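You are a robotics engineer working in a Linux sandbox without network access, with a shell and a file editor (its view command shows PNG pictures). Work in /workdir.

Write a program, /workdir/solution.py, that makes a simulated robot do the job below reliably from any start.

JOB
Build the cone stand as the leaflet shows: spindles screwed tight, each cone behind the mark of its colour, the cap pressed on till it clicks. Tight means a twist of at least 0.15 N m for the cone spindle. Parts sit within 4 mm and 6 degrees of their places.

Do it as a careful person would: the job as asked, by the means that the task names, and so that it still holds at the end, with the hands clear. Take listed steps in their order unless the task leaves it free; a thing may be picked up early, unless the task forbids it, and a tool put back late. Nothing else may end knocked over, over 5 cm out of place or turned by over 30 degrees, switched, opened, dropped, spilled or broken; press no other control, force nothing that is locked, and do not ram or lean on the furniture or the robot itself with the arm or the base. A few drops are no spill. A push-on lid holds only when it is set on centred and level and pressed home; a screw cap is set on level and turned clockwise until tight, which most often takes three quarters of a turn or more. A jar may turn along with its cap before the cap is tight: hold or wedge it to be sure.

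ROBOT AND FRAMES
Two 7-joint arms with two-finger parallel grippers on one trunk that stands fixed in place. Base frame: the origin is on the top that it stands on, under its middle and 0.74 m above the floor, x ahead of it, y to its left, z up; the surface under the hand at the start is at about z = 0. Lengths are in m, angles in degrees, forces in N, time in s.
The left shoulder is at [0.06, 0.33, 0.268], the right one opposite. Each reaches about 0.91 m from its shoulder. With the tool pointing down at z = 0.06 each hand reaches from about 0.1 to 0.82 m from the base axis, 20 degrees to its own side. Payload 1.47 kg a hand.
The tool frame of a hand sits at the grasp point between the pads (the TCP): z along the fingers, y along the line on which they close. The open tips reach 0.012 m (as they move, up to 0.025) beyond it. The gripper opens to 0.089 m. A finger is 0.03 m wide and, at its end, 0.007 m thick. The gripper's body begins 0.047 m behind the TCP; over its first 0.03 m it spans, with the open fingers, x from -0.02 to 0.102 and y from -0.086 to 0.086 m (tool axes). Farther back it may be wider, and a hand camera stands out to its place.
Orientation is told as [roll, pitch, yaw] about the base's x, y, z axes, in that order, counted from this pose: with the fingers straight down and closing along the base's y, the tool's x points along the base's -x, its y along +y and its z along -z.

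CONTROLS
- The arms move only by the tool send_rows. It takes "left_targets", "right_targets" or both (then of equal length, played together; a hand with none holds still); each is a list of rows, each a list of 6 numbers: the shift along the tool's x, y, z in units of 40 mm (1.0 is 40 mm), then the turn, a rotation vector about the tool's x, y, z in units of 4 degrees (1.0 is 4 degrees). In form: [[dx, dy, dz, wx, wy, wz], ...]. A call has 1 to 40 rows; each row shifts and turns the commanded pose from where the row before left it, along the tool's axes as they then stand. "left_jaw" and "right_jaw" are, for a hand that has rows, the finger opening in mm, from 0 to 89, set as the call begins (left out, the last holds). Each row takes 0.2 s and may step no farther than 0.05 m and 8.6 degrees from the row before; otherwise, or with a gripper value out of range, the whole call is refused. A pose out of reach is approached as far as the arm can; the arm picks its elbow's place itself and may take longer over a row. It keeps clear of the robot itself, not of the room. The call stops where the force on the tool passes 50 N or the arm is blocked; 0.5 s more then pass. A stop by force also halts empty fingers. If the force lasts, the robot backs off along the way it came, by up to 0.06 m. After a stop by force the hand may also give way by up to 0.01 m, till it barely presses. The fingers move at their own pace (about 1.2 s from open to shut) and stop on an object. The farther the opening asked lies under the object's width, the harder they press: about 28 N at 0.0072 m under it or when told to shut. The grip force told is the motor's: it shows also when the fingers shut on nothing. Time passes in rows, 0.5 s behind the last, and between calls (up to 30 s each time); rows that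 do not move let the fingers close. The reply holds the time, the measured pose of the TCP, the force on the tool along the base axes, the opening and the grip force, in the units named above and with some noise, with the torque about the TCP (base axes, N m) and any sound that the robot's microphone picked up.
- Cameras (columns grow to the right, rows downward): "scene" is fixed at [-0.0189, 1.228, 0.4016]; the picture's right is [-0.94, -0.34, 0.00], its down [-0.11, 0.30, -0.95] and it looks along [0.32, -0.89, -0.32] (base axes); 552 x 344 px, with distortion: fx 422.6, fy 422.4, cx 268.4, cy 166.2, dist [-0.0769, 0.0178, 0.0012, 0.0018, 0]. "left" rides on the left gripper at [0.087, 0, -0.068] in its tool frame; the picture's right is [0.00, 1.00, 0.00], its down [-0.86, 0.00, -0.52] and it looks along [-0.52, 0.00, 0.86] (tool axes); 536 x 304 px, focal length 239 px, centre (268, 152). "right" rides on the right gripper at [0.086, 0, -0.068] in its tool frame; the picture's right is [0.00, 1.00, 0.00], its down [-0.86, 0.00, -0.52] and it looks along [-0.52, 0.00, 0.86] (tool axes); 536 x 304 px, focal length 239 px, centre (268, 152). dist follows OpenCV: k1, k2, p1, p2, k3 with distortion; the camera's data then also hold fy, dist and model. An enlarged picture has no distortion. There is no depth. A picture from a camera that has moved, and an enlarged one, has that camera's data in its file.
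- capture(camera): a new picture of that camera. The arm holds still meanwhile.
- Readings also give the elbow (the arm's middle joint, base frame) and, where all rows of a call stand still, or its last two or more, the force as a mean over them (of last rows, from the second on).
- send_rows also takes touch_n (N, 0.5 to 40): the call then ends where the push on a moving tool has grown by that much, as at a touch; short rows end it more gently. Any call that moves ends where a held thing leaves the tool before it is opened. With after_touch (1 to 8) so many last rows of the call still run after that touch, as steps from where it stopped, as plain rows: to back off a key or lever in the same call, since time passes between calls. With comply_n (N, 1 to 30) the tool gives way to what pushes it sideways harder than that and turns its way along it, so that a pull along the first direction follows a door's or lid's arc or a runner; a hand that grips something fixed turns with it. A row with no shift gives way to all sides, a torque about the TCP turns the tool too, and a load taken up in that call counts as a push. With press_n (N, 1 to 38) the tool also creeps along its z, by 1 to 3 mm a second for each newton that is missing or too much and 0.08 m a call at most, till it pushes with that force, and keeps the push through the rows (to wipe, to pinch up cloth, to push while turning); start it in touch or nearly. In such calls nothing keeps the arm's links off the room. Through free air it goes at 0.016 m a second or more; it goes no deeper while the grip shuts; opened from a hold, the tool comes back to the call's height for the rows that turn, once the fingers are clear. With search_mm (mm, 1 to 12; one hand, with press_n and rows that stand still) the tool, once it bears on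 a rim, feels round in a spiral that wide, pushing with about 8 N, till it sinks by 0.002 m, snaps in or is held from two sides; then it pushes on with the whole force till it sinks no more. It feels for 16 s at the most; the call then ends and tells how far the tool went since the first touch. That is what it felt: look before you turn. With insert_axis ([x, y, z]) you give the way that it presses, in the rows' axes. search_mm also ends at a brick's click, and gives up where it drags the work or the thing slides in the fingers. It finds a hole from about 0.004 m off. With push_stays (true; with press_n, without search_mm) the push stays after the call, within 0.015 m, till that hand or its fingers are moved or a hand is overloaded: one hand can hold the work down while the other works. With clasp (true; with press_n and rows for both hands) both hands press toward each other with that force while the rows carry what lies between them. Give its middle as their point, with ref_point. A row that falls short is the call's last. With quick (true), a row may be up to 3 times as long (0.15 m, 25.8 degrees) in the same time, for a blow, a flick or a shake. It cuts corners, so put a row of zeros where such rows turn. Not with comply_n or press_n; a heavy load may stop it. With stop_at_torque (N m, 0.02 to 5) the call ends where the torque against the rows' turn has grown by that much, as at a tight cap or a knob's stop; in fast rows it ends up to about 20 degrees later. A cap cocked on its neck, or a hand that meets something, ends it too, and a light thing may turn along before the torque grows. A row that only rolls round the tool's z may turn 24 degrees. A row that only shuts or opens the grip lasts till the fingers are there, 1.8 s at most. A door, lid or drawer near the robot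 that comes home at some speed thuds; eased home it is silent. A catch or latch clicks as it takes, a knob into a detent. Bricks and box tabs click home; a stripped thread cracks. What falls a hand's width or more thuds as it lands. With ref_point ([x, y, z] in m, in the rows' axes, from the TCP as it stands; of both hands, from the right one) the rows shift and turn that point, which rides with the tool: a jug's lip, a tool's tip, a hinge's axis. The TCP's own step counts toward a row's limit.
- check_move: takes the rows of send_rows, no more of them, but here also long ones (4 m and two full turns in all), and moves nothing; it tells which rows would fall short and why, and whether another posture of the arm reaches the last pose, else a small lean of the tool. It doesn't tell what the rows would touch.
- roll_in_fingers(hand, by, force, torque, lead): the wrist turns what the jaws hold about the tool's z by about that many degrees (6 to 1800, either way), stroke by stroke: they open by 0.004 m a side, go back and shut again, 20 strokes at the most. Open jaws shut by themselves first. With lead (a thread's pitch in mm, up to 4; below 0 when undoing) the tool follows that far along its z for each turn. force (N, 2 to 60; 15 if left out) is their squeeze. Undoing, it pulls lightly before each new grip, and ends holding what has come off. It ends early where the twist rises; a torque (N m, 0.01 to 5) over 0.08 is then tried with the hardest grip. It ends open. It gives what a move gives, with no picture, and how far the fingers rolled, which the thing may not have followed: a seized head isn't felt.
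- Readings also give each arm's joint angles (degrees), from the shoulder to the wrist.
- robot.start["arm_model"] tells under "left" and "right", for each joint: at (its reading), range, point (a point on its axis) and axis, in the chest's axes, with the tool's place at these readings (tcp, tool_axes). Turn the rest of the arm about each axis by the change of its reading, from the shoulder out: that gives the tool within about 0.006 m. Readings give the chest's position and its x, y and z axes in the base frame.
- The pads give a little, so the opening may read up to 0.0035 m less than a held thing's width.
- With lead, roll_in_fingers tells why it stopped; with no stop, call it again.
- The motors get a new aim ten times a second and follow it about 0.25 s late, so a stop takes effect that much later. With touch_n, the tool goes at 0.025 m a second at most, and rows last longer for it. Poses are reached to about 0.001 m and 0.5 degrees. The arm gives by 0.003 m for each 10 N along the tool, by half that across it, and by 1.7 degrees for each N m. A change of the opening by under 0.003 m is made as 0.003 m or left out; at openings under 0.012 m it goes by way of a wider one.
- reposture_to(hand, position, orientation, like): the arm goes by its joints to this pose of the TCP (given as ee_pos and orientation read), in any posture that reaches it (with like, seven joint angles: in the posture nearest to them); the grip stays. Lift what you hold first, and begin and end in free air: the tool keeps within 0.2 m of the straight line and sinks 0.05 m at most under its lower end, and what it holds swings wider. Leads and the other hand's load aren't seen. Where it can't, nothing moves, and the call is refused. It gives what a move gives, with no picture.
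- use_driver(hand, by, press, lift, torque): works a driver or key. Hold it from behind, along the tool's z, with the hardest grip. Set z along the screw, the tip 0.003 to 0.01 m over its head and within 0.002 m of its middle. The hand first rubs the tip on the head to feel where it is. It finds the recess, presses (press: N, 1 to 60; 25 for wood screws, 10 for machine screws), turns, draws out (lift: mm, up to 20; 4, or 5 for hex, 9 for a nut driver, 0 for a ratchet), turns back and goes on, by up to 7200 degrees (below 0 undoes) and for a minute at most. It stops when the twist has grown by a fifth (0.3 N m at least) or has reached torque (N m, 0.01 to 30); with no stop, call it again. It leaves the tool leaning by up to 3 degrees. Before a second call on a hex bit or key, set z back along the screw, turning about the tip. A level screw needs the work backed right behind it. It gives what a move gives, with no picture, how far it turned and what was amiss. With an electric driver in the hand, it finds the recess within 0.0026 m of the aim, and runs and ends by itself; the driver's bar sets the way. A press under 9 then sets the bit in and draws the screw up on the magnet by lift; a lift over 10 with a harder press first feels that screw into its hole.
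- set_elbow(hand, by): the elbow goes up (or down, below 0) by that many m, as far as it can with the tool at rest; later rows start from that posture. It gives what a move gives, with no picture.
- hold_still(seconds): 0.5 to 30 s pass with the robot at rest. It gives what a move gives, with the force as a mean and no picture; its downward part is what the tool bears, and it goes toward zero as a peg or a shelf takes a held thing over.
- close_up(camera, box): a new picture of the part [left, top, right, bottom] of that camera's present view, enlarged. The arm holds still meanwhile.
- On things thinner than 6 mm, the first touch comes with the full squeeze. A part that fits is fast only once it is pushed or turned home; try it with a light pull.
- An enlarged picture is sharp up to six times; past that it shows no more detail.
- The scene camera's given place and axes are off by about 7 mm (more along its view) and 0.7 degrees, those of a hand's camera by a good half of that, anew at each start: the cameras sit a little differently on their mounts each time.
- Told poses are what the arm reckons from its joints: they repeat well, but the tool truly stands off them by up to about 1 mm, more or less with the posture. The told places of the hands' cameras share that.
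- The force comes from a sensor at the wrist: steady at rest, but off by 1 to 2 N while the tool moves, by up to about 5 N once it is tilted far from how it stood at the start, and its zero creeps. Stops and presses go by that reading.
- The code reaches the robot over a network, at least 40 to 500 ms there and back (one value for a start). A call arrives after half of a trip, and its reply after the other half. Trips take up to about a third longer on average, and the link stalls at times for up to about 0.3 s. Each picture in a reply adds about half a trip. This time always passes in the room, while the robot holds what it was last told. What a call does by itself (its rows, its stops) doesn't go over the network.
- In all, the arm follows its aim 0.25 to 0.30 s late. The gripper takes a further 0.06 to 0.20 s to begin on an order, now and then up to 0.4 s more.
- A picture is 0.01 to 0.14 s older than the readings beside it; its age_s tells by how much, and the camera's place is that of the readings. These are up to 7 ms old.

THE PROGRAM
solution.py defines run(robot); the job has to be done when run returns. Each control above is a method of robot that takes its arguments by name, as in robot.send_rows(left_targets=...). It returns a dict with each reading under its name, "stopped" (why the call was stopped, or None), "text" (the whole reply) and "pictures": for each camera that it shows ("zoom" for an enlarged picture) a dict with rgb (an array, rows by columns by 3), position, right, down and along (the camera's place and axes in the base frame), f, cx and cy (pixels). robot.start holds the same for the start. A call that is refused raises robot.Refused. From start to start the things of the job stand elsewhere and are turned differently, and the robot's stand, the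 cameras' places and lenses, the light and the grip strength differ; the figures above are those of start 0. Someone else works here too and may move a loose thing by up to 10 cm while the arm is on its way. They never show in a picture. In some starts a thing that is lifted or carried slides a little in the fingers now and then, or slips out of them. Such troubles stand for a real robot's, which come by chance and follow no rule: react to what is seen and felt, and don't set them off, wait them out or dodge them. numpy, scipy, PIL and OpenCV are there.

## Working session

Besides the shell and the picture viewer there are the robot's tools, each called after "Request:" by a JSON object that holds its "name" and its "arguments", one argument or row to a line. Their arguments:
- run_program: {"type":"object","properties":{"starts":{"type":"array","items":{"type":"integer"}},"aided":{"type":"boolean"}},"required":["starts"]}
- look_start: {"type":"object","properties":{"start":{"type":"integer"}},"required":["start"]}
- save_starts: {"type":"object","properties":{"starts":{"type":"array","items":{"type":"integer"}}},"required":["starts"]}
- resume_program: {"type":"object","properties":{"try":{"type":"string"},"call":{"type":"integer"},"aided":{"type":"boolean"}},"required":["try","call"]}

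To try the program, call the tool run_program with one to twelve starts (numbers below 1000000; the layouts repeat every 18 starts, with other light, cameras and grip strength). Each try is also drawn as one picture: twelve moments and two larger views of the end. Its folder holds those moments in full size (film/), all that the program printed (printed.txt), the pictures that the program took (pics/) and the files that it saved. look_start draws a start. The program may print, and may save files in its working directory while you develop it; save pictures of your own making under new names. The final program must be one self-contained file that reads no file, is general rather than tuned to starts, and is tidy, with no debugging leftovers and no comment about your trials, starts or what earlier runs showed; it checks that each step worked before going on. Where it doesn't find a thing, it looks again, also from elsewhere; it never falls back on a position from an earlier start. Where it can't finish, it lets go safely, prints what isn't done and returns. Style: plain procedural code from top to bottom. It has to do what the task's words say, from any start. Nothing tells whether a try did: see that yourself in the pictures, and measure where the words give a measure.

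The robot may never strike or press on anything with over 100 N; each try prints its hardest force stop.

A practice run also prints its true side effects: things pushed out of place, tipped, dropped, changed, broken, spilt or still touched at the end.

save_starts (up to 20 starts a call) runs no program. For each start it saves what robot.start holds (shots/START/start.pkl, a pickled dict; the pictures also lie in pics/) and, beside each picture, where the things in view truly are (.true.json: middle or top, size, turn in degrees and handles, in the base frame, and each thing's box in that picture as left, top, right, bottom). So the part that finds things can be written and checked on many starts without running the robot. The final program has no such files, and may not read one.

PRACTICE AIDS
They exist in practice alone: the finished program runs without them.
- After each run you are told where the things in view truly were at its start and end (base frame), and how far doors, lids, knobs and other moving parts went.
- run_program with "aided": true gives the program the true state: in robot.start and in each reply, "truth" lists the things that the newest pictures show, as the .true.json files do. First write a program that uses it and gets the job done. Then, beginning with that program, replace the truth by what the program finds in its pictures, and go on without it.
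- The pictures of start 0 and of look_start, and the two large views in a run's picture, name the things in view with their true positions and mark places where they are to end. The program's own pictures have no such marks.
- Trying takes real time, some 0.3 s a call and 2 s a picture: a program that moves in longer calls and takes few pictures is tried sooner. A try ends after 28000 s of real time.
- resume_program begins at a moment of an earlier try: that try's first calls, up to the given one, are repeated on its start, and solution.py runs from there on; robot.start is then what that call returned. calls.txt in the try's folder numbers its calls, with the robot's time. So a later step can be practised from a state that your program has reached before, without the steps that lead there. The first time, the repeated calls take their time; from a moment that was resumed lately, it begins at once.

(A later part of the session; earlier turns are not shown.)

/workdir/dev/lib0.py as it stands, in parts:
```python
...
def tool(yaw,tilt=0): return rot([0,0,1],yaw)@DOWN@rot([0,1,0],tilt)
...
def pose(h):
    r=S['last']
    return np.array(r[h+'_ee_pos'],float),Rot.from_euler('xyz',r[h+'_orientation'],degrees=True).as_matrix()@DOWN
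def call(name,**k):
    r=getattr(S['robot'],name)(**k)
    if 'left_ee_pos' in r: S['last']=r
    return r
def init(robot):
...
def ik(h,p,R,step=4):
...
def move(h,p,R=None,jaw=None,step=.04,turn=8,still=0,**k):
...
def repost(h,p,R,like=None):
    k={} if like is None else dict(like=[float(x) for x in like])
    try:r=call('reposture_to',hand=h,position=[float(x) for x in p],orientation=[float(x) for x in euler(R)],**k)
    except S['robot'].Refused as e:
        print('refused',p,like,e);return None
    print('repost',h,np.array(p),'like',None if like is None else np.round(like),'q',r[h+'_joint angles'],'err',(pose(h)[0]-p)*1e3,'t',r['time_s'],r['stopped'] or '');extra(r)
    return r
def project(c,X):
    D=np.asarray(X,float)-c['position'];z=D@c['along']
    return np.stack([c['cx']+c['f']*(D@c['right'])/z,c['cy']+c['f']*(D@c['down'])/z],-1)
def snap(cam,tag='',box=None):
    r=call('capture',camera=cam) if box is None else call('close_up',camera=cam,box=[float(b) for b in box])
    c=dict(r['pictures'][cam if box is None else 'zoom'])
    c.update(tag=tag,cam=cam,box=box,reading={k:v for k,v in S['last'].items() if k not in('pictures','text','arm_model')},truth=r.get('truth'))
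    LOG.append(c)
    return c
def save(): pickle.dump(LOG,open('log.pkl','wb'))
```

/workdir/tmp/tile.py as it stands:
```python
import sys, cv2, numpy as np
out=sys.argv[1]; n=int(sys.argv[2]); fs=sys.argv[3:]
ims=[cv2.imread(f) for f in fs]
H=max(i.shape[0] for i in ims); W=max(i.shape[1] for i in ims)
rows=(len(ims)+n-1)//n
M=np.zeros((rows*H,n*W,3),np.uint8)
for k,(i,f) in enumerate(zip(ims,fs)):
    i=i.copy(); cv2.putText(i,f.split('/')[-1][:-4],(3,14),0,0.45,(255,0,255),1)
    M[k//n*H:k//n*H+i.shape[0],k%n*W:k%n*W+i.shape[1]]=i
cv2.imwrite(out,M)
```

```bash
cd /workdir; d=$(ls -d runs/* | tail -1); echo $d; cat $d/printed.txt; python3 tmp/tile.py tmp/a.png 3 $d/pics/0[0-9][0-9]*.png
```

```text
runs/005_start0
move left [0.4  0.42 0.36] err [-0.6  0.  -0.3] [ 0.1 -0.2  0.1] q [-61.0, -31.2, 33.5, 118.4, 16.6, 88.2, 148.1] F [-0.1, -0.1, 0.1] gap 0.0888 t 1.3 
move left [0.4  0.42 0.36] err [ 0.5 -0.1 -0.2] [ 0.   0.  -0.1] q [-46.6, -27.0, 23.9, 118.4, 10.6, 86.6, 94.3] F [-0.3, 0.0, 0.1] gap 0.0888 t 3.5 
move left [0.4  0.42 0.36] err [ 0.3 -0.1 -0.2] [0.1 0.2 0.1] q [-35.3, -25.2, 15.7, 118.5, 6.5, 85.9, 38.6] F [0.3, -0.1, 0.2] gap 0.0888 t 5.8 
move left [0.4  0.42 0.36] err [ 0.  -0.1 -0.2] [-0.2 -0.1 -0.1] q [-23.0, -24.3, 6.2, 118.8, 2.7, 85.4, -17.7] F [0.1, -0.1, 0.0] gap 0.0888 t 8.2 
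check [0.225, 0.325, 0.36] [  0.   0. 180.] every row is in reach
check [0.225, 0.325, 0.25] [  0.   0. 180.] every row is in reach
check [0.225, 0.325, 0.11] [  0.   0. 180.] every row is in reach
check [0.225, 0.325, 0.03] [  0.   0. 180.] left hand would fall short: row 5 (row 5: joint 4 at its end (1 is at the shoulder); short by 0.011 m and 0.0 degrees; another posture of the arm reaches the last pose)
check [0.225, 0.475, 0.03] [  0.   0. 180.] every row is in reach
check [0.225, 0.4, 0.16] [  0.   0. 180.] every row is in reach
check [0.225, 0.4, 0.32] [  0.   0. 180.] every row is in reach
move left [0.3  0.4  0.36] err [-0.2  0.2  0.3] [ 0.1 -0.2  0.1] q [-23.9, -44.2, 4.4, 131.6, 3.3, 92.3, -20.5] F [-0.2, -0.3, -0.2] gap 0.0888 t 10.8 
move left [0.225 0.4   0.36 ] err [ 0.9 -0.9 -0.2] [ 0. -0. -0.] q [-24.8, -57.9, 0.8, 137.5, 1.0, 100.2, -24.2] F [-0.2, 0.0, -0.2] gap 0.0888 t 12.1 
move left [0.225 0.325 0.36 ] err [-0.4  0.6  0.4] [0.2 0.2 0. ] q [-22.5, -62.4, 9.9, 137.8, 8.9, 103.9, -15.6] F [0.1, -0.2, -0.1] gap 0.0888 t 13.5 
move left [0.225 0.325 0.3  ] err [-0.1 -0.1  0. ] [-0.2  0.  -0. ] q [-22.2, -67.6, 11.6, 149.7, 10.9, 97.4, -16.3] F [0.0, -0.4, 0.4] gap 0.0888 t 14.6 
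move left [0.225 0.325 0.25 ] err [-0.3 -0.4 -0.2] [0. 0. 0.] q [-20.6, -71.3, 13.1, 159.0, 12.5, 91.7, -15.9] F [-0.6, 0.1, 0.0] gap 0.0888 t 15.7 
move left [0.225 0.325 0.2  ] err [-0.2  0.2  0.1] [ 0.   0.1 -0.1] q [-19.5, -73.9, 15.7, 167.7, 15.2, 85.8, -16.2] F [-0.1, -0.1, 0.4] gap 0.0888 t 16.8 
move left [0.225 0.325 0.15 ] err [ 0.3 -0.3  0. ] [0.  0.  0.1] q [-16.5, -74.3, 18.8, 175.9, 18.6, 78.2, -15.2] F [-0.1, 0.1, 0.3] gap 0.0888 t 17.9 
move left [0.225 0.325 0.11 ] err [-0.2  0.1  0.5] [-0.1  0.1  0. ] q [41.8, -88.4, -49.4, 178.5, -49.2, 89.3, 40.6] F [-0.4, 0.0, 0.2] gap 0.0888 t 20.1 
move left [0.3  0.4  0.36] err [ 0.4 -0.4  0.6] [-0.1 -0.2 -0.1] q [59.8, -66.1, -34.0, 127.8, -32.9, 110.3, 31.7] F [0.1, 0.1, 0.1] gap 0.0888 t 22.5 
repost left [0.225 0.325 0.25 ] like [ -59.  -43.   32.  144. -158.  -76.  140.] q [-59.8, -43.9, 32.2, 144.2, -157.4, -76.0, 138.7] err [-0.3 -0.1  0.1] t 27.0 
move left [0.225 0.325 0.2  ] err [ 0.2  0.4 -0.3] [ 0.   0.1 -0. ] q [-52.9, -38.7, 32.7, 150.4, -158.0, -65.3, 143.9] F [-0.1, -0.2, 0.1] gap 0.0888 t 28.9 
move left [0.225 0.325 0.15 ] err [-0.8 -0.1  0. ] [0. 0. 0.] q [-51.2, -33.6, 35.4, 155.9, -156.7, -54.8, 145.4] F [0.0, 0.2, 0.2] gap 0.0888 t 30.0 
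move left [0.225 0.325 0.11 ] err [ 0.1  0.  -0.3] [0. 0. 0.] q [-56.1, -29.1, 41.9, 159.4, -153.1, -46.3, 142.4] F [0.0, -0.2, -0.1] gap 0.0888 t 31.2 
move left [0.225 0.325 0.07 ] err [ 0.  -0.1  0.4] [0. 0. 0.] q [-60.1, -21.0, 48.4, 161.5, -152.5, -35.9, 143.4] F [0.0, 0.0, 0.1] gap 0.0888 t 32.3 
check [0.225, 0.325, 0.03] [  0.   0. 180.] every row is in reach
check [0.225, 0.325, 0.11] [ 0.  0. 90.] every row is in reach
check [0.225, 0.325, 0.11] [  0.   0. -90.] left hand would fall short: row 3, 4, 5 (row 3: the arm would meet the robot's body; short by 0.006 m and 14.0 degrees; another posture of the arm reaches the last pose)
move left [0.225 0.325 0.25 ] err [ 0.5 -0.1  0.4] [-0.  -0.2  0. ] q [-51.1, -40.3, 28.8, 143.5, -160.9, -73.8, 145.9] F [0.4, 0.0, 0.4] gap 0.0888 t 35.1 
move left [0.225 0.4   0.25 ] err [ 0.4  0.6 -0.6] [-0.2  0.1  0.1] q [-56.6, -31.1, 20.5, 140.3, -168.5, -69.7, 137.0] F [-0.2, 0.0, -0.3] gap 0.0888 t 36.2 
move left [0.225 0.475 0.25 ] err [-0.1 -1.5  0.3] [0.2 0.2 0. ] q [-61.3, -20.9, 14.8, 133.3, -174.2, -67.0, 130.2] F [-0.1, 0.2, 0.0] gap 0.0888 t 38.1 
move left [0.21 0.69 0.25] err [  4.4 -43.3   1.1] [ 0.2 -0.   0. ] q [-175.8, -31.0, 87.1, 108.8, -147.9, -75.4, 81.8] F [-0.1, 0.1, 0.1] gap 0.0888 t 40.2 
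    | left hand out of reach, approached as far as the arm can: row 5 (row 5: joint 1 at its end (1 is at the shoulder); short by 0.007 m and 0.0 degrees)
move left [0.21 0.69 0.1 ] err [  4.2 -41.1 148.8] [ 0.6 -0.4  0.1] q [-175.7, -30.8, 86.9, 109.3, -147.5, -74.4, 81.5] F [-0.1, -0.1, 0.4] gap 0.0888 t 41.9 
    | left hand out of reach, approached as far as the arm can: row 1 (row 1: joint 1 at its end (1 is at the shoulder); short by 0.036 m and 0.0 degrees)
move left [0.21 0.69 0.3 ] err [  4.1 -41.1 -51.2] [0. 0. 0.] q [-175.7, -30.8, 86.9, 109.3, -147.5, -74.4, 81.5] F [0.1, -0.2, 0.3] gap 0.0888 t 42.8 
    | left hand out of reach, approached as far as the arm can: row 1 (row 1: joint 1 at its end (1 is at the shoulder); short by 0.033 m and 0.0 degrees)
move left [0.38 0.7  0.3 ] err [-155.   -49.1  -47.4] [0.5 0.2 0. ] q [-175.5, -31.9, 87.4, 107.7, -146.7, -75.3, 82.6] F [0.1, -0.3, 0.1] gap 0.0888 t 43.7 
    | left hand out of reach, approached as far as the arm can: row 1 (row 1: joint 1 at its end (1 is at the shoulder); short by 0.025 m and 0.0 degrees)
```

View /workdir/tmp/a.png

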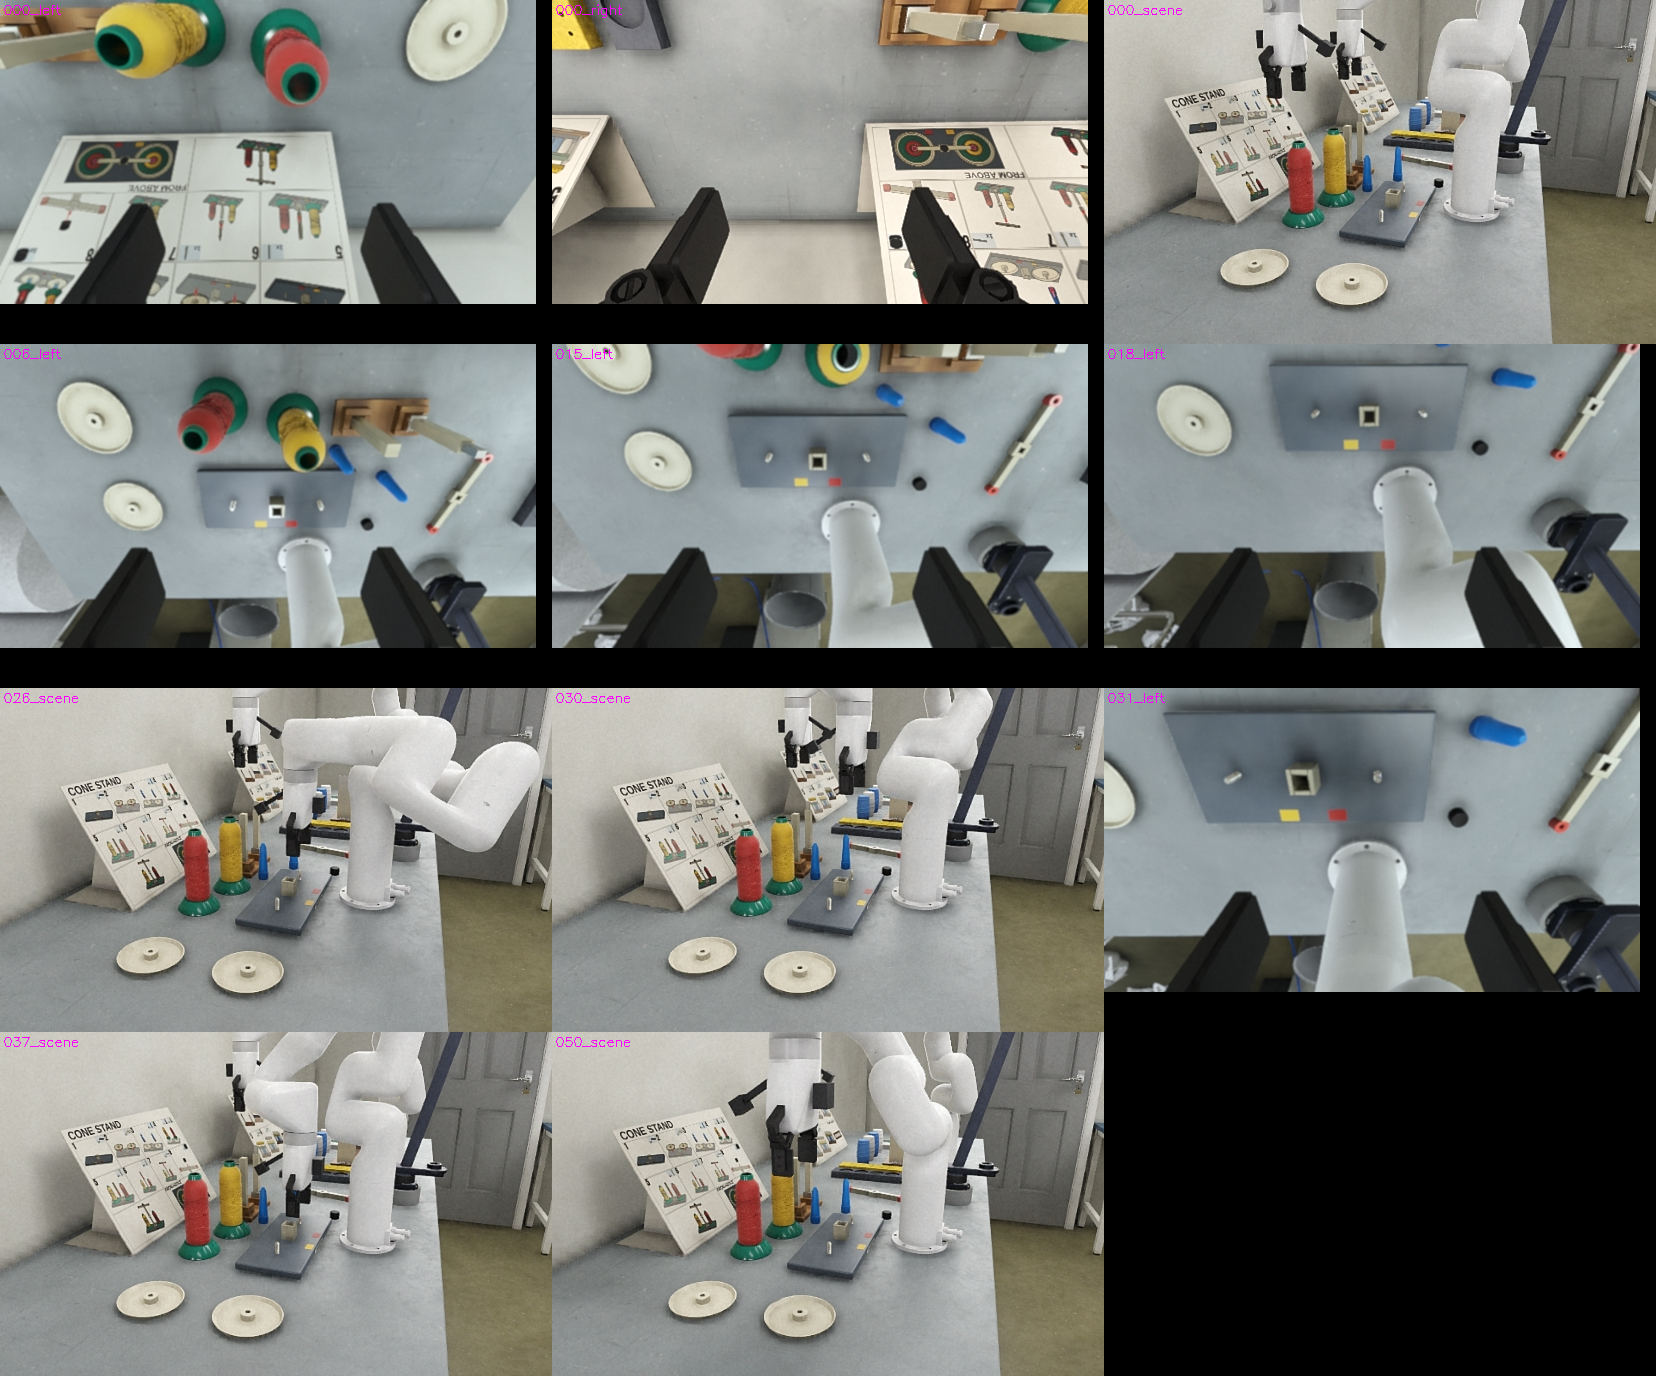

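```bash
cd /workdir
cat > dev/e2.py <<'E'
def nq(h,p,R):
    Q=ik(h,p,R,1)
    c=np.abs(Q[:,2])+np.abs(Q[:,4])+200*(Q[:,5]<0)
    return Q[c.argmin()]
def look(h,X,yaw,dist,ang=15,tilt=0,rep=True):
    R=tool(yaw,tilt);a=np.radians(ang)
    p=np.array(X)-R@(np.array([.0867,0,-.0682])+dist*np.array([-np.sin(a),0,np.cos(a)]))
    if rep: repost(h,p,R,nq(h,p,R))
    else: move(h,p,R)
    call('hold_still',seconds=.5)
def zoom(h,X,half,tag):
    p,R=pose(h);a=np.radians(31.15)
    c=dict(position=p+R@[.0867,0,-.0682],right=R[:,1],down=R@[-np.cos(a),0,-np.sin(a)],along=R@[-np.sin(a),0,np.cos(a)],f=239.3,cx=268,cy=152)
    u,v=project(c,X);w=239.3*half/((np.array(X)-c['position'])@c['along'])
    return snap(h,tag,[max(0,u-w*1.76),max(0,v-w),min(536,u+w*1.76),min(304,v+w)])
def run(robot):
    init(robot)
    h='left'
    B=np.array([.225,.45,.03])
    move(h,[.25,.6,.36])
    for yaw in (180,225,270,135,90):
        look(h,B,yaw,.40,20);snap(h,'base');zoom(h,B,.07,'base')
    for yaw,tilt,d in ((180,0,.24),(225,0,.24),(135,0,.24),(180,-25,.3),(180,15,.3)):
        look(h,B+[0,0,0],yaw,d+.05,25,tilt);snap(h,'base');zoom(h,B,.055,'base');zoom(h,B,.022,'socket')
    move(h,[.25,.6,.36],tool(180))
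    D=np.array([.12,.804,.007])
    for yaw,ang,tilt in ((270,10,0),(270,31,-35),(200,31,0)):
        look(h,D,yaw,.25,ang,tilt);zoom(h,D,.065,'dish');zoom(h,D,.02,'dishhub')
    move(h,[.25,.7,.36],tool(180))
    C=np.array([.388,.586,.084])
    look(h,C,180,.35,12);zoom(h,C,.07,'cone');zoom(h,C+[0,0,.084],.03,'conetop')
    look(h,C,90,.35,31,-35);zoom(h,C,.11,'cone');zoom(h,C+[0,0,.06],.04,'conetop');zoom(h,C-[0,0,.06],.05,'conefoot')
    move(h,[.3,.5,.4],tool(180))
    L=np.array([.385,.325,.162]);U=np.array([.385,.235,.176])
    look(h,L,180,.22,8);zoom(h,L,.025,'lower');snap(h,'poles')
    look(h,U,180,.22,8);zoom(h,U,.025,'upper');snap(h,'poles')
    look(h,[.3,.25,.03],135,.42,20);snap(h,'over');zoom(h,[.33,.259,.01],.06,'spindle');zoom(h,[.376,.093,.01],.1,'bar')
    move(h,[.3,.55,.4],tool(180))
    h='right'
    look(h,[.376,.093,.01],180,.34,10);zoom(h,[.376,.093,.01],.11,'bar');zoom(h,[.376,.093,.01],.025,'barhub')
    look(h,[.376,.093,.01],270,.34,10);zoom(h,[.376,.093,.01],.06,'bar');zoom(h,[.376,.093,.01],.025,'barhub')
    move(h,[.3,0,.4])
    look(h,[.33,.235,.09],270,.33,31,-45);snap(h,'side')
    zoom(h,[.385,.235,.09],.1,'upper');zoom(h,[.385,.235,.16],.03,'upper');zoom(h,[.385,.235,.03],.04,'upper');zoom(h,[.27,.245,.048],.06,'spindle');zoom(h,[.33,.259,.01],.03,'spindle')
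    zoom(h,[.225,.45,.03],.06,'base')
    save()
E
cat dev/lib0.py dev/e2.py > solution.py
```

```text
(no output)
```

Request:
{"name": "run_program", "arguments": {
  "starts": [1],
  "aided": true
}}

```text
start 1: the program crashed; ended at 48 s after 51 calls; force stops 0; side effects: none; picture: runs/006_start1/film.png
truly, at the start (base frame, m): cone dish middle [0.12, 0.804, 0.007], turned -10.0 degrees; thread cone middle [0.363, 0.428, 0.084], turned 1.0 degrees; cone dish middle [0.325, 0.795, 0.007], turned 176.0 degrees; thread cone middle [0.388, 0.586, 0.084], turned 14.0 degrees; lower pole middle [0.385, 0.325, 0.087], turned -90.0 degrees; upper pole middle [0.385, 0.235, 0.094], turned -90.0 degrees; thread guide bar middle [0.376, 0.093, 0.008], turned 3.0 degrees; cone spindle middle [0.27, 0.245, 0.048], turned 20.0 degrees; cone spindle middle [0.33, 0.259, 0.01], turned -102.0 degrees; base foam middle [0.29, -0.095, 0.012], turned 0.0 degrees; latex layer middle [0.29, -0.183, 0.012], turned 0.0 degrees; pocket spring middle [0.355, -0.274, 0.05], turned 70.0 degrees; cone stand base middle [0.225, 0.45, 0.026], turned -90.0 degrees; leaflet middle [0.591, 0.408, 0.133], turned -93.0 degrees
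truly, at the end (base frame, m): cone dish middle [0.12, 0.804, 0.007], turned -10.0 degrees; thread cone middle [0.363, 0.428, 0.084], turned 1.0 degrees; cone dish middle [0.325, 0.795, 0.007], turned 176.0 degrees; thread cone middle [0.388, 0.586, 0.084], turned 14.0 degrees; lower pole middle [0.385, 0.325, 0.087], turned -90.0 degrees; upper pole middle [0.385, 0.235, 0.094], turned -90.0 degrees; thread guide bar middle [0.376, 0.093, 0.008], turned 3.0 degrees; cone spindle middle [0.27, 0.245, 0.048], turned 20.0 degrees; cone spindle middle [0.33, 0.259, 0.01], turned -102.0 degrees; pole cap middle [0.109, 0.26, 0.009], turned 4.0 degrees; base foam middle [0.29, -0.095, 0.012], turned 0.0 degrees; cone stand base middle [0.225, 0.45, 0.026], turned -90.0 degrees; latex layer middle [0.29, -0.183, 0.012], turned 0.0 degrees; pocket spring middle [0.355, -0.274, 0.05], turned 70.0 degrees; leaflet middle [0.591, 0.408, 0.133], turned -93.0 degrees
-37.4, 113.3, 25.4] err [ 0.1919 -0.1    -0.577 ] t 4.5 
repost left [0.2604 0.4854 0.3377] like [-38. -44.   0. 135.   0.  89.   7.] q [-38.0, -44.3, 0.3, 135.6, 0.0, 88.6, 7.1] err [-0.0317 -0.3317 -0.577 ] t 8.5 
repost left [0.225  0.5001 0.3377] like [ 134. -107.   -0.  117.   -0.  170. -136.] q [89.2, 55.6, -155.2, 135.9, 20.3, 96.5, 16.1] err [-0.1    -0.1081  0.423 ] t 14.6 
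repost left [0.2604 0.4146 0.3377] like [ 157. -107.   -0.  120.   -0.  167.  112.] q [43.7, -69.0, -29.8, 136.0, -29.1, 107.4, -22.4] err [0.0683 0.3317 0.623 ] t 20.0 
repost left [0.225  0.3999 0.3377] like [ -23.  -60.    0.  142.    0.   98. -113.] q [-24.2, -59.2, 0.6, 141.7, 0.5, 97.8, -113.9] err [0.1    0.2081 0.023 ] t 24.0 
repost left [0.2609 0.45   0.2246] like [-31. -50.   0. 157.   0.  73. -31.] q [-30.7, -50.5, 0.1, 157.1, -0.1, 73.3, -30.6] err [ 0.0407  0.1    -0.1293] t 27.8 
repost left [0.2504 0.4754 0.2246] like [-37. -49.  -0. 156.  -0.  73.   8.] q [-37.3, -48.8, -0.1, 156.2, -0.1, 72.8, 7.6] err [-0.2564  0.2436  0.1707] t 30.8 
repost left [0.2504 0.4246 0.2246] like [-26. -56.  -0. 160.  -0.  77. -71.] q [-26.0, -56.4, -0.4, 159.7, -0.3, 76.7, -71.2] err [-0.2564  0.0564 -0.6293] t 34.7 
repost left [0.3857 0.45   0.2298] like [-15.  -3.  -1. 119.  -7.  88. -14.] q [-14.9, -3.2, -0.7, 119.0, -6.6, 88.6, -14.2] err [ 0.7839 -0.1     0.0935] t 38.1 
repost left [0.2197 0.45   0.2864] like [-33. -72.  -9. 158.  -0.  82. -37.] q [-32.7, -71.9, -9.8, 157.5, -0.3, 82.2, -36.6] err [0.1174 0.2    0.133 ] t 41.7 
move left [0.25 0.6  0.36] err [-0.6 -0.3  0.1] [-0.  -0.2 -0.2] q [-29.6, -30.6, -18.4, 121.9, -9.1, 87.3, -45.3] F [0.1, 0.0, 0.2] gap 0.0888 t 44.8 
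repost left [0.12   0.7607 0.185 ] like [-81.  -4.  -1. 129.  -0.  55.   8.] q [-79.8, -3.5, -2.3, 128.2, 0.0, 55.4, 7.7] err [-0.5     0.788  -0.0019] t 46.7 
Traceback (most recent call last):
  File "solution.py", line 134, in run
    look(h,D,yaw,.25,ang,tilt);zoom(h,D,.065,'dish');zoom(h,D,.02,'dishhub')
    ~~~~^^^^^^^^^^^^^^^^^^^^^^
  File "solution.py", line 114, in look
    if rep: repost(h,p,R,nq(h,p,R))
                         ~~^^^^^^^
  File "solution.py", line 110, in nq
    return Q[c.argmin()]
             ~~~~~~~~^^
ValueError: attempt to get argmin of an empty sequence
```

```bash
cd /workdir; d=$(ls -d runs/* | tail -1); echo $d; cut -c1-190 $d/printed.txt | head -24; cat > tmp/showlog.py <<'E'
import sys,pickle,cv2,numpy as np
L=pickle.load(open(sys.argv[1]+'/log.pkl','rb'))
idx=eval(sys.argv[2]); n=int(sys.argv[3]) if len(sys.argv)>3 else 3
idx=[i for i in idx if i<len(L)]
M=np.zeros((304*((len(idx)+n-1)//n),536*n,3),np.uint8)
for k,i in enumerate(idx):
    im=cv2.resize(L[i]['rgb'],(536,304))[:,:,::-1].copy();cv2.putText(im,f"{i} {L[i]['tag']}",(3,16),0,.55,(255,0,255),1)
    M[k//n*304:k//n*304+304,k%n*536:k%n*536+536]=im
cv2.imwrite('tmp/a.png',M);print(len(L))
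E
python3 tmp/showlog.py $d "[0,1,5,10,11,12,20,21,23,25,26,27,28,31,32]"; cp tmp/a.png tmp/b.png;  python3 tmp/showlog.py $d "range(33,54)"
```

```text
runs/006_start1
move left [0.25 0.6  0.36] err [-0.1 -1.  -0.3] [ 0.2  0.1 -0. ] q [-65.9, -28.9, 8.2, 122.0, 3.8, 86.5, 121.0] F [0.1, -0.1, 0.0] gap 0.0888 t 1.4 
repost left [0.2751 0.45   0.3377] like [ 151. -107.    0.  115.    0.  172.  151.] q [53.5, -73.7, -35.4, 131.8, -37.4, 113.3, 25.4] err [ 0.1919 -0.1    -0.577 ] t 4.5 
repost left [0.2604 0.4854 0.3377] like [-38. -44.   0. 135.   0.  89.   7.] q [-38.0, -44.3, 0.3, 135.6, 0.0, 88.6, 7.1] err [-0.0317 -0.3317 -0.577 ] t 8.5 
repost left [0.225  0.5001 0.3377] like [ 134. -107.   -0.  117.   -0.  170. -136.] q [89.2, 55.6, -155.2, 135.9, 20.3, 96.5, 16.1] err [-0.1    -0.1081  0.423 ] t 14.6 
repost left [0.2604 0.4146 0.3377] like [ 157. -107.   -0.  120.   -0.  167.  112.] q [43.7, -69.0, -29.8, 136.0, -29.1, 107.4, -22.4] err [0.0683 0.3317 0.623 ] t 20.0 
repost left [0.225  0.3999 0.3377] like [ -23.  -60.    0.  142.    0.   98. -113.] q [-24.2, -59.2, 0.6, 141.7, 0.5, 97.8, -113.9] err [0.1    0.2081 0.023 ] t 24.0 
repost left [0.2609 0.45   0.2246] like [-31. -50.   0. 157.   0.  73. -31.] q [-30.7, -50.5, 0.1, 157.1, -0.1, 73.3, -30.6] err [ 0.0407  0.1    -0.1293] t 27.8 
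repost left [0.2504 0.4754 0.2246] like [-37. -49.  -0. 156.  -0.  73.   8.] q [-37.3, -48.8, -0.1, 156.2, -0.1, 72.8, 7.6] err [-0.2564  0.2436  0.1707] t 30.8 
repost left [0.2504 0.4246 0.2246] like [-26. -56.  -0. 160.  -0.  77. -71.] q [-26.0, -56.4, -0.4, 159.7, -0.3, 76.7, -71.2] err [-0.2564  0.0564 -0.6293] t 34.7 
repost left [0.3857 0.45   0.2298] like [-15.  -3.  -1. 119.  -7.  88. -14.] q [-14.9, -3.2, -0.7, 119.0, -6.6, 88.6, -14.2] err [ 0.7839 -0.1     0.0935] t 38.1 
repost left [0.2197 0.45   0.2864] like [-33. -72.  -9. 158.  -0.  82. -37.] q [-32.7, -71.9, -9.8, 157.5, -0.3, 82.2, -36.6] err [0.1174 0.2    0.133 ] t 41.7 
move left [0.25 0.6  0.36] err [-0.6 -0.3  0.1] [-0.  -0.2 -0.2] q [-29.6, -30.6, -18.4, 121.9, -9.1, 87.3, -45.3] F [0.1, 0.0, 0.2] gap 0.0888 t 44.8 
repost left [0.12   0.7607 0.185 ] like [-81.  -4.  -1. 129.  -0.  55.   8.] q [-79.8, -3.5, -2.3, 128.2, 0.0, 55.4, 7.7] err [-0.5     0.788  -0.0019] t 46.7 
Traceback (most recent call last):
  File "solution.py", line 134, in run
    look(h,D,yaw,.25,ang,tilt);zoom(h,D,.065,'dish');zoom(h,D,.02,'dishhub')
    ~~~~^^^^^^^^^^^^^^^^^^^^^^
  File "solution.py", line 114, in look
    if rep: repost(h,p,R,nq(h,p,R))
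                         ~~^^^^^^^
Traceback (most recent call last):
  File "/workdir/tmp/showlog.py", line 2, in <module>
    L=pickle.load(open(sys.argv[1]+'/log.pkl','rb'))
                  ~~~~^^^^^^^^^^^^^^^^^^^^^^^^^^^^^
FileNotFoundError: [Errno 2] No such file or directory: 'runs/006_start1/log.pkl'
Traceback (most recent call last):
  File "/workdir/tmp/showlog.py", line 2, in <module>
    L=pickle.load(open(sys.argv[1]+'/log.pkl','rb'))
                  ~~~~^^^^^^^^^^^^^^^^^^^^^^^^^^^^^
FileNotFoundError: [Errno 2] No such file or directory: 'runs/006_start1/log.pkl'
```

View /workdir/tmp/b.png

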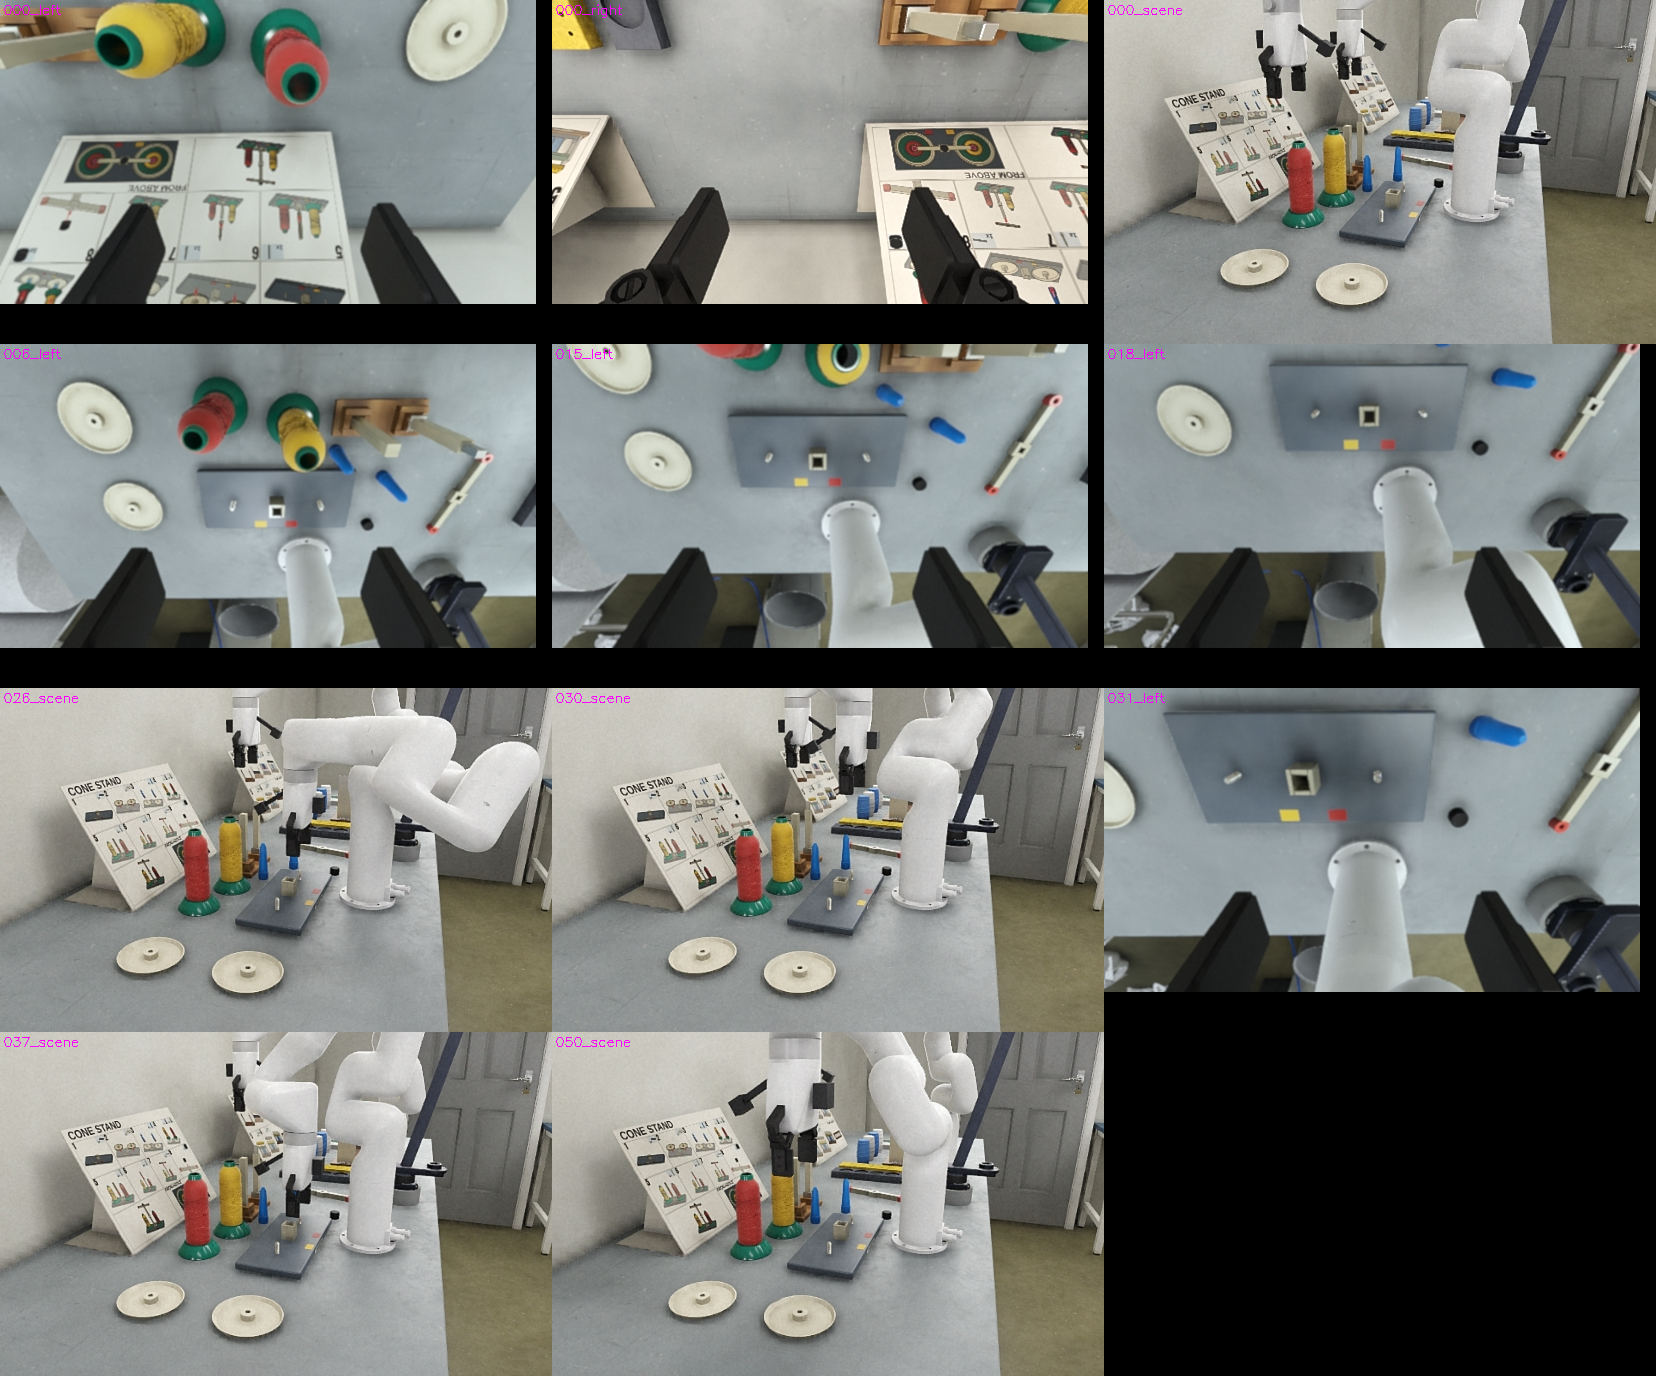

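View /workdir/tmp/a.png

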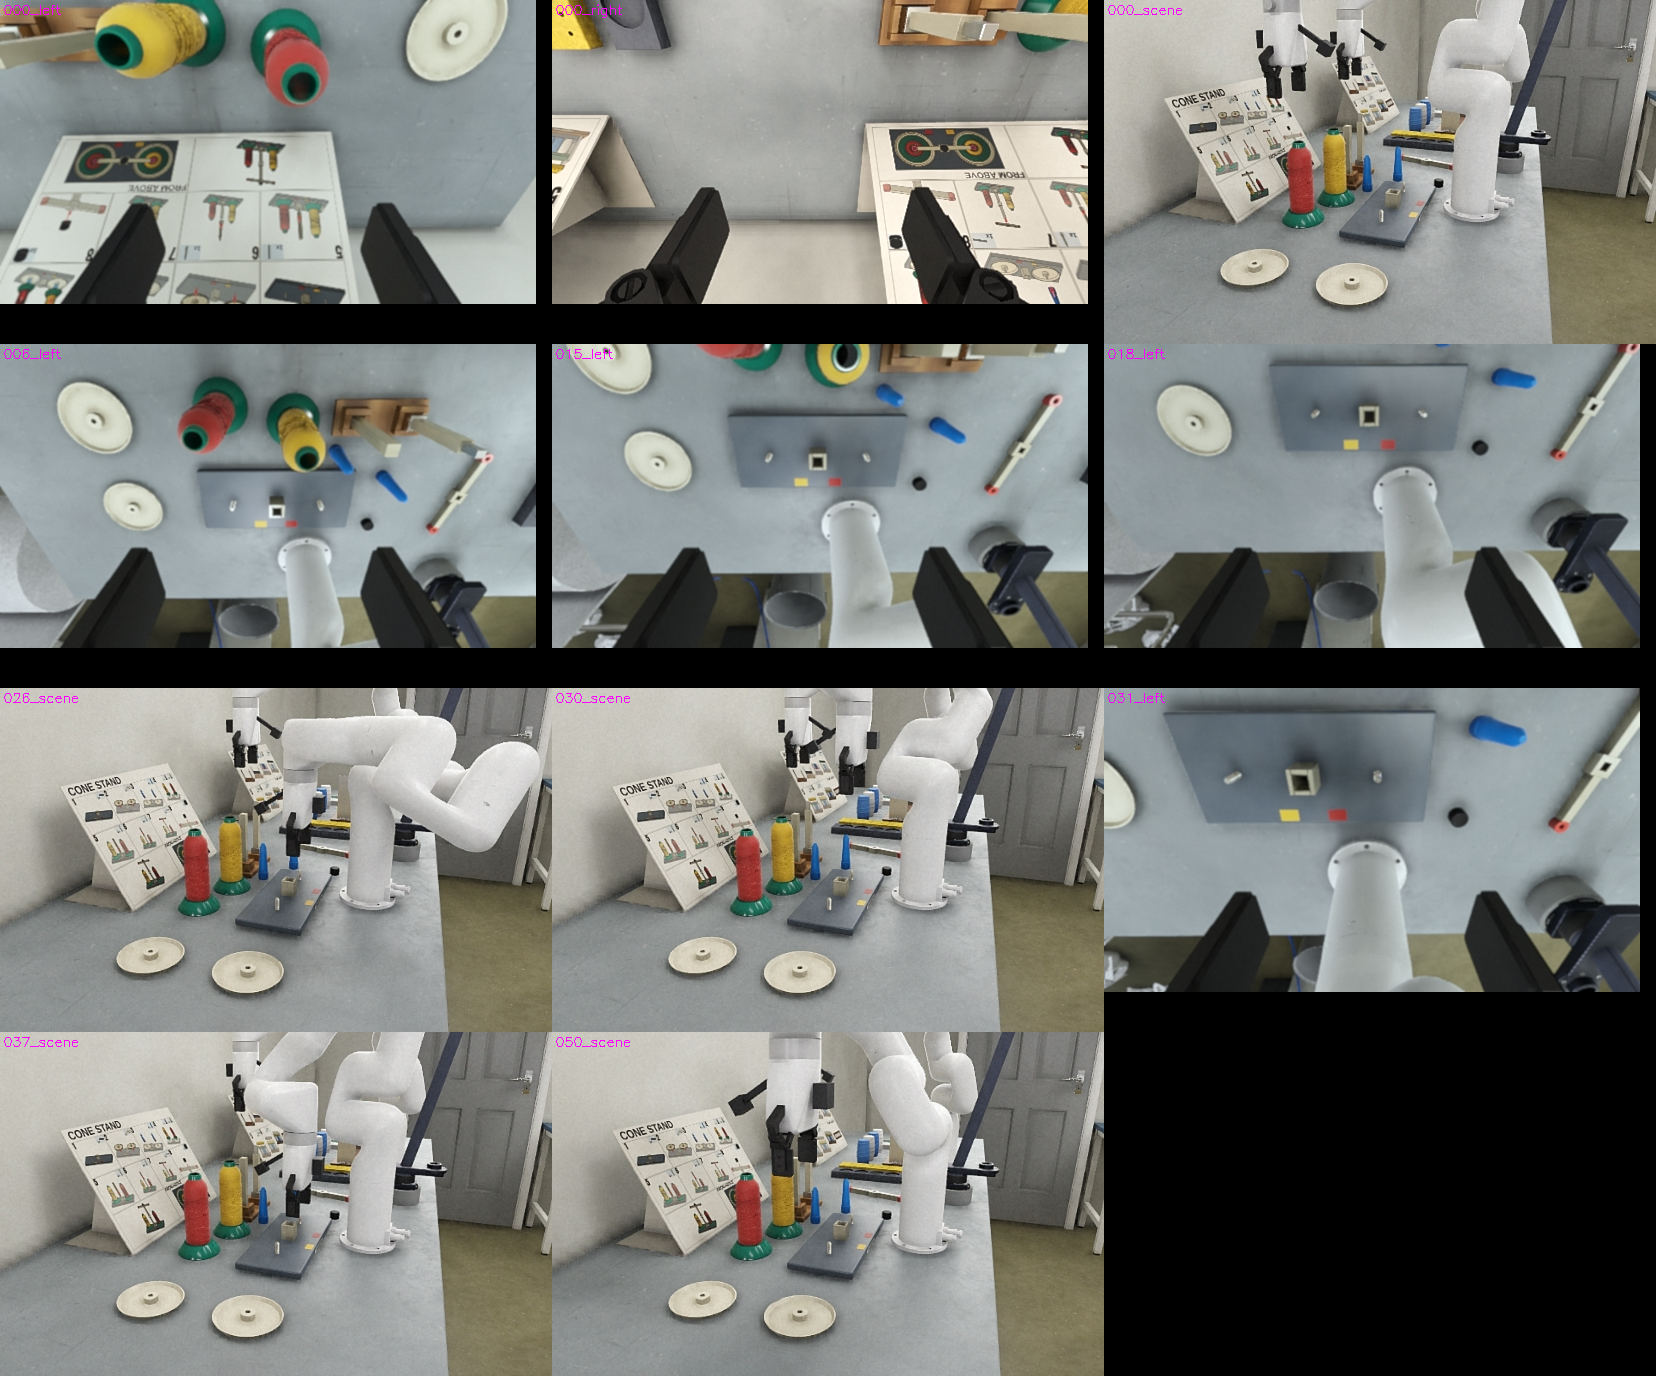

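```bash
cd /workdir; python3 - <<'E'
s=open('dev/e2.py').read()
s=s.replace("c=np.abs(Q[:,2])+np.abs(Q[:,4])+200*(Q[:,5]<0)\n","if not len(Q): return None\n    c=np.abs(Q[:,2])+np.abs(Q[:,4])+200*(Q[:,5]<0)+300*(np.abs(Q[:,1])>95)\n")
s=s.replace("def run(robot):\n    init(robot)\n","def run(robot):\n    init(robot)\n    try: main()\n    finally:\n        save();print('.'*1500)\ndef main():\n")
s=s.replace("((270,10,0),(270,31,-35),(200,31,0))","((270,10,0),(90,31,-35),(200,31,0))")
s=s.replace("look(h,C,90,.35,31,-35)","look(h,C,320,.35,31,-25)").replace("look(h,[.33,.235,.09],270,.33,31,-45)","look(h,[.33,.235,.09],90,.33,31,40)")
s=s.replace("(90,31,-35)","(90,31,25)").replace("320,.35,31,-25","0,.37,31,15")
open('dev/e2.py','w').write(s)
E
cat > tmp/k2.py <<'E'
exec(open('dev/lib0.py').read());exec(open('dev/e2.py').read())
class R_: pass
r=R_(); r.start=pickle.load(open('shots/1/start.pkl','rb')); init(r)
def repost(h,p,R,q): print(h,p,R[:,2],None if q is None else q.round())
move=snap=zoom=call=lambda *a,**k:None
save=lambda:None
main()
E
python3 tmp/k2.py | tail -12
```

```text
left [0.2197 0.45   0.2864] [ 0.2588 -0.     -0.9659] [-33. -72.  -9. 158.  -0.  82. -37.]
left [0.12   0.7607 0.185 ] [ 0.  0. -1.] [-81.  -4.  -1. 129.  -0.  55.   8.]
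left [0.12   0.8276 0.1572] [-0.     -0.4226 -0.9063] [ -91.   31.    9.   85.   -2.   89. -172.]
left [0.1595 0.8184 0.1531] [ 0.  0. -1.] [-81.  10.   3. 117.  -1.  52. -58.]
left [0.3741 0.586  0.3582] [ 0.  0. -1.] [-38. -14.  -1. 110.  -0.  84. -39.]
left [0.3521 0.586  0.3514] [-0.2588  0.     -0.9659] [-40.  -7.   4. 103.  -8.  96. 144.]
left [0.3289 0.325  0.3117] [ 0.  0. -1.] [  1. -42.   0. 139.   0.  83.   1.]
left [0.3289 0.235  0.3257] [ 0.  0. -1.] [ 19. -38.   1. 134.   0.  84.  19.]
left [0.3403 0.2097 0.3565] [ 0.  0. -1.] [ 23. -33.   0. 126.   0.  87. -22.]
right [0.3483 0.093  0.2766] [ 0.  0. -1.] [ 53.   7.   3. 101.  -0.  72.  56.]
right [0.376  0.0653 0.2766] [ 0.  0. -1.] [ 56.   6.  -5. 102.   0.  72. -39.]
right [0.33   0.3092 0.308 ] [-0.     -0.6428 -0.766 ] None
```

```bash
cd /workdir; sed -i 's/(90,31,25)/(20,31,-25)/; s/C,0,.37,31,15/C,-40,.37,31,-25/; s/90,.33,31,40/100,.33,31,-30/' dev/e2.py; python3 tmp/k2.py | tail -11; cat dev/lib0.py dev/e2.py > solution.py
```

```text
left [0.12   0.7607 0.185 ] [ 0.  0. -1.] [-81.  -4.  -1. 129.  -0.  55.   8.]
left [0.0262 0.7698 0.1216] [ 0.3971  0.1445 -0.9063] [-111.    3.    7.  135.   36.   45.   70.]
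left [0.1595 0.8184 0.1531] [ 0.  0. -1.] [-81.  10.   3. 117.  -1.  52. -58.]
left [0.3741 0.586  0.3582] [ 0.  0. -1.] [-38. -14.  -1. 110.  -0.  84. -39.]
left [0.2353 0.7141 0.2657] [ 0.3237 -0.2717 -0.9063] [-92.  -2.  15. 114.  23.  81.  56.]
left [0.3289 0.325  0.3117] [ 0.  0. -1.] [  1. -42.   0. 139.   0.  83.   1.]
left [0.3289 0.235  0.3257] [ 0.  0. -1.] [ 19. -38.   1. 134.   0.  84.  19.]
left [0.3403 0.2097 0.3565] [ 0.  0. -1.] [ 23. -33.   0. 126.   0.  87. -22.]
right [0.3483 0.093  0.2766] [ 0.  0. -1.] [ 53.   7.   3. 101.  -0.  72.  56.]
right [0.376  0.0653 0.2766] [ 0.  0. -1.] [ 56.   6.  -5. 102.   0.  72. -39.]
right [0.3612 0.0583 0.2343] [-0.0868  0.4924 -0.866 ] [ 49.  -6.  -5. 130.  35.  44. 101.]
```

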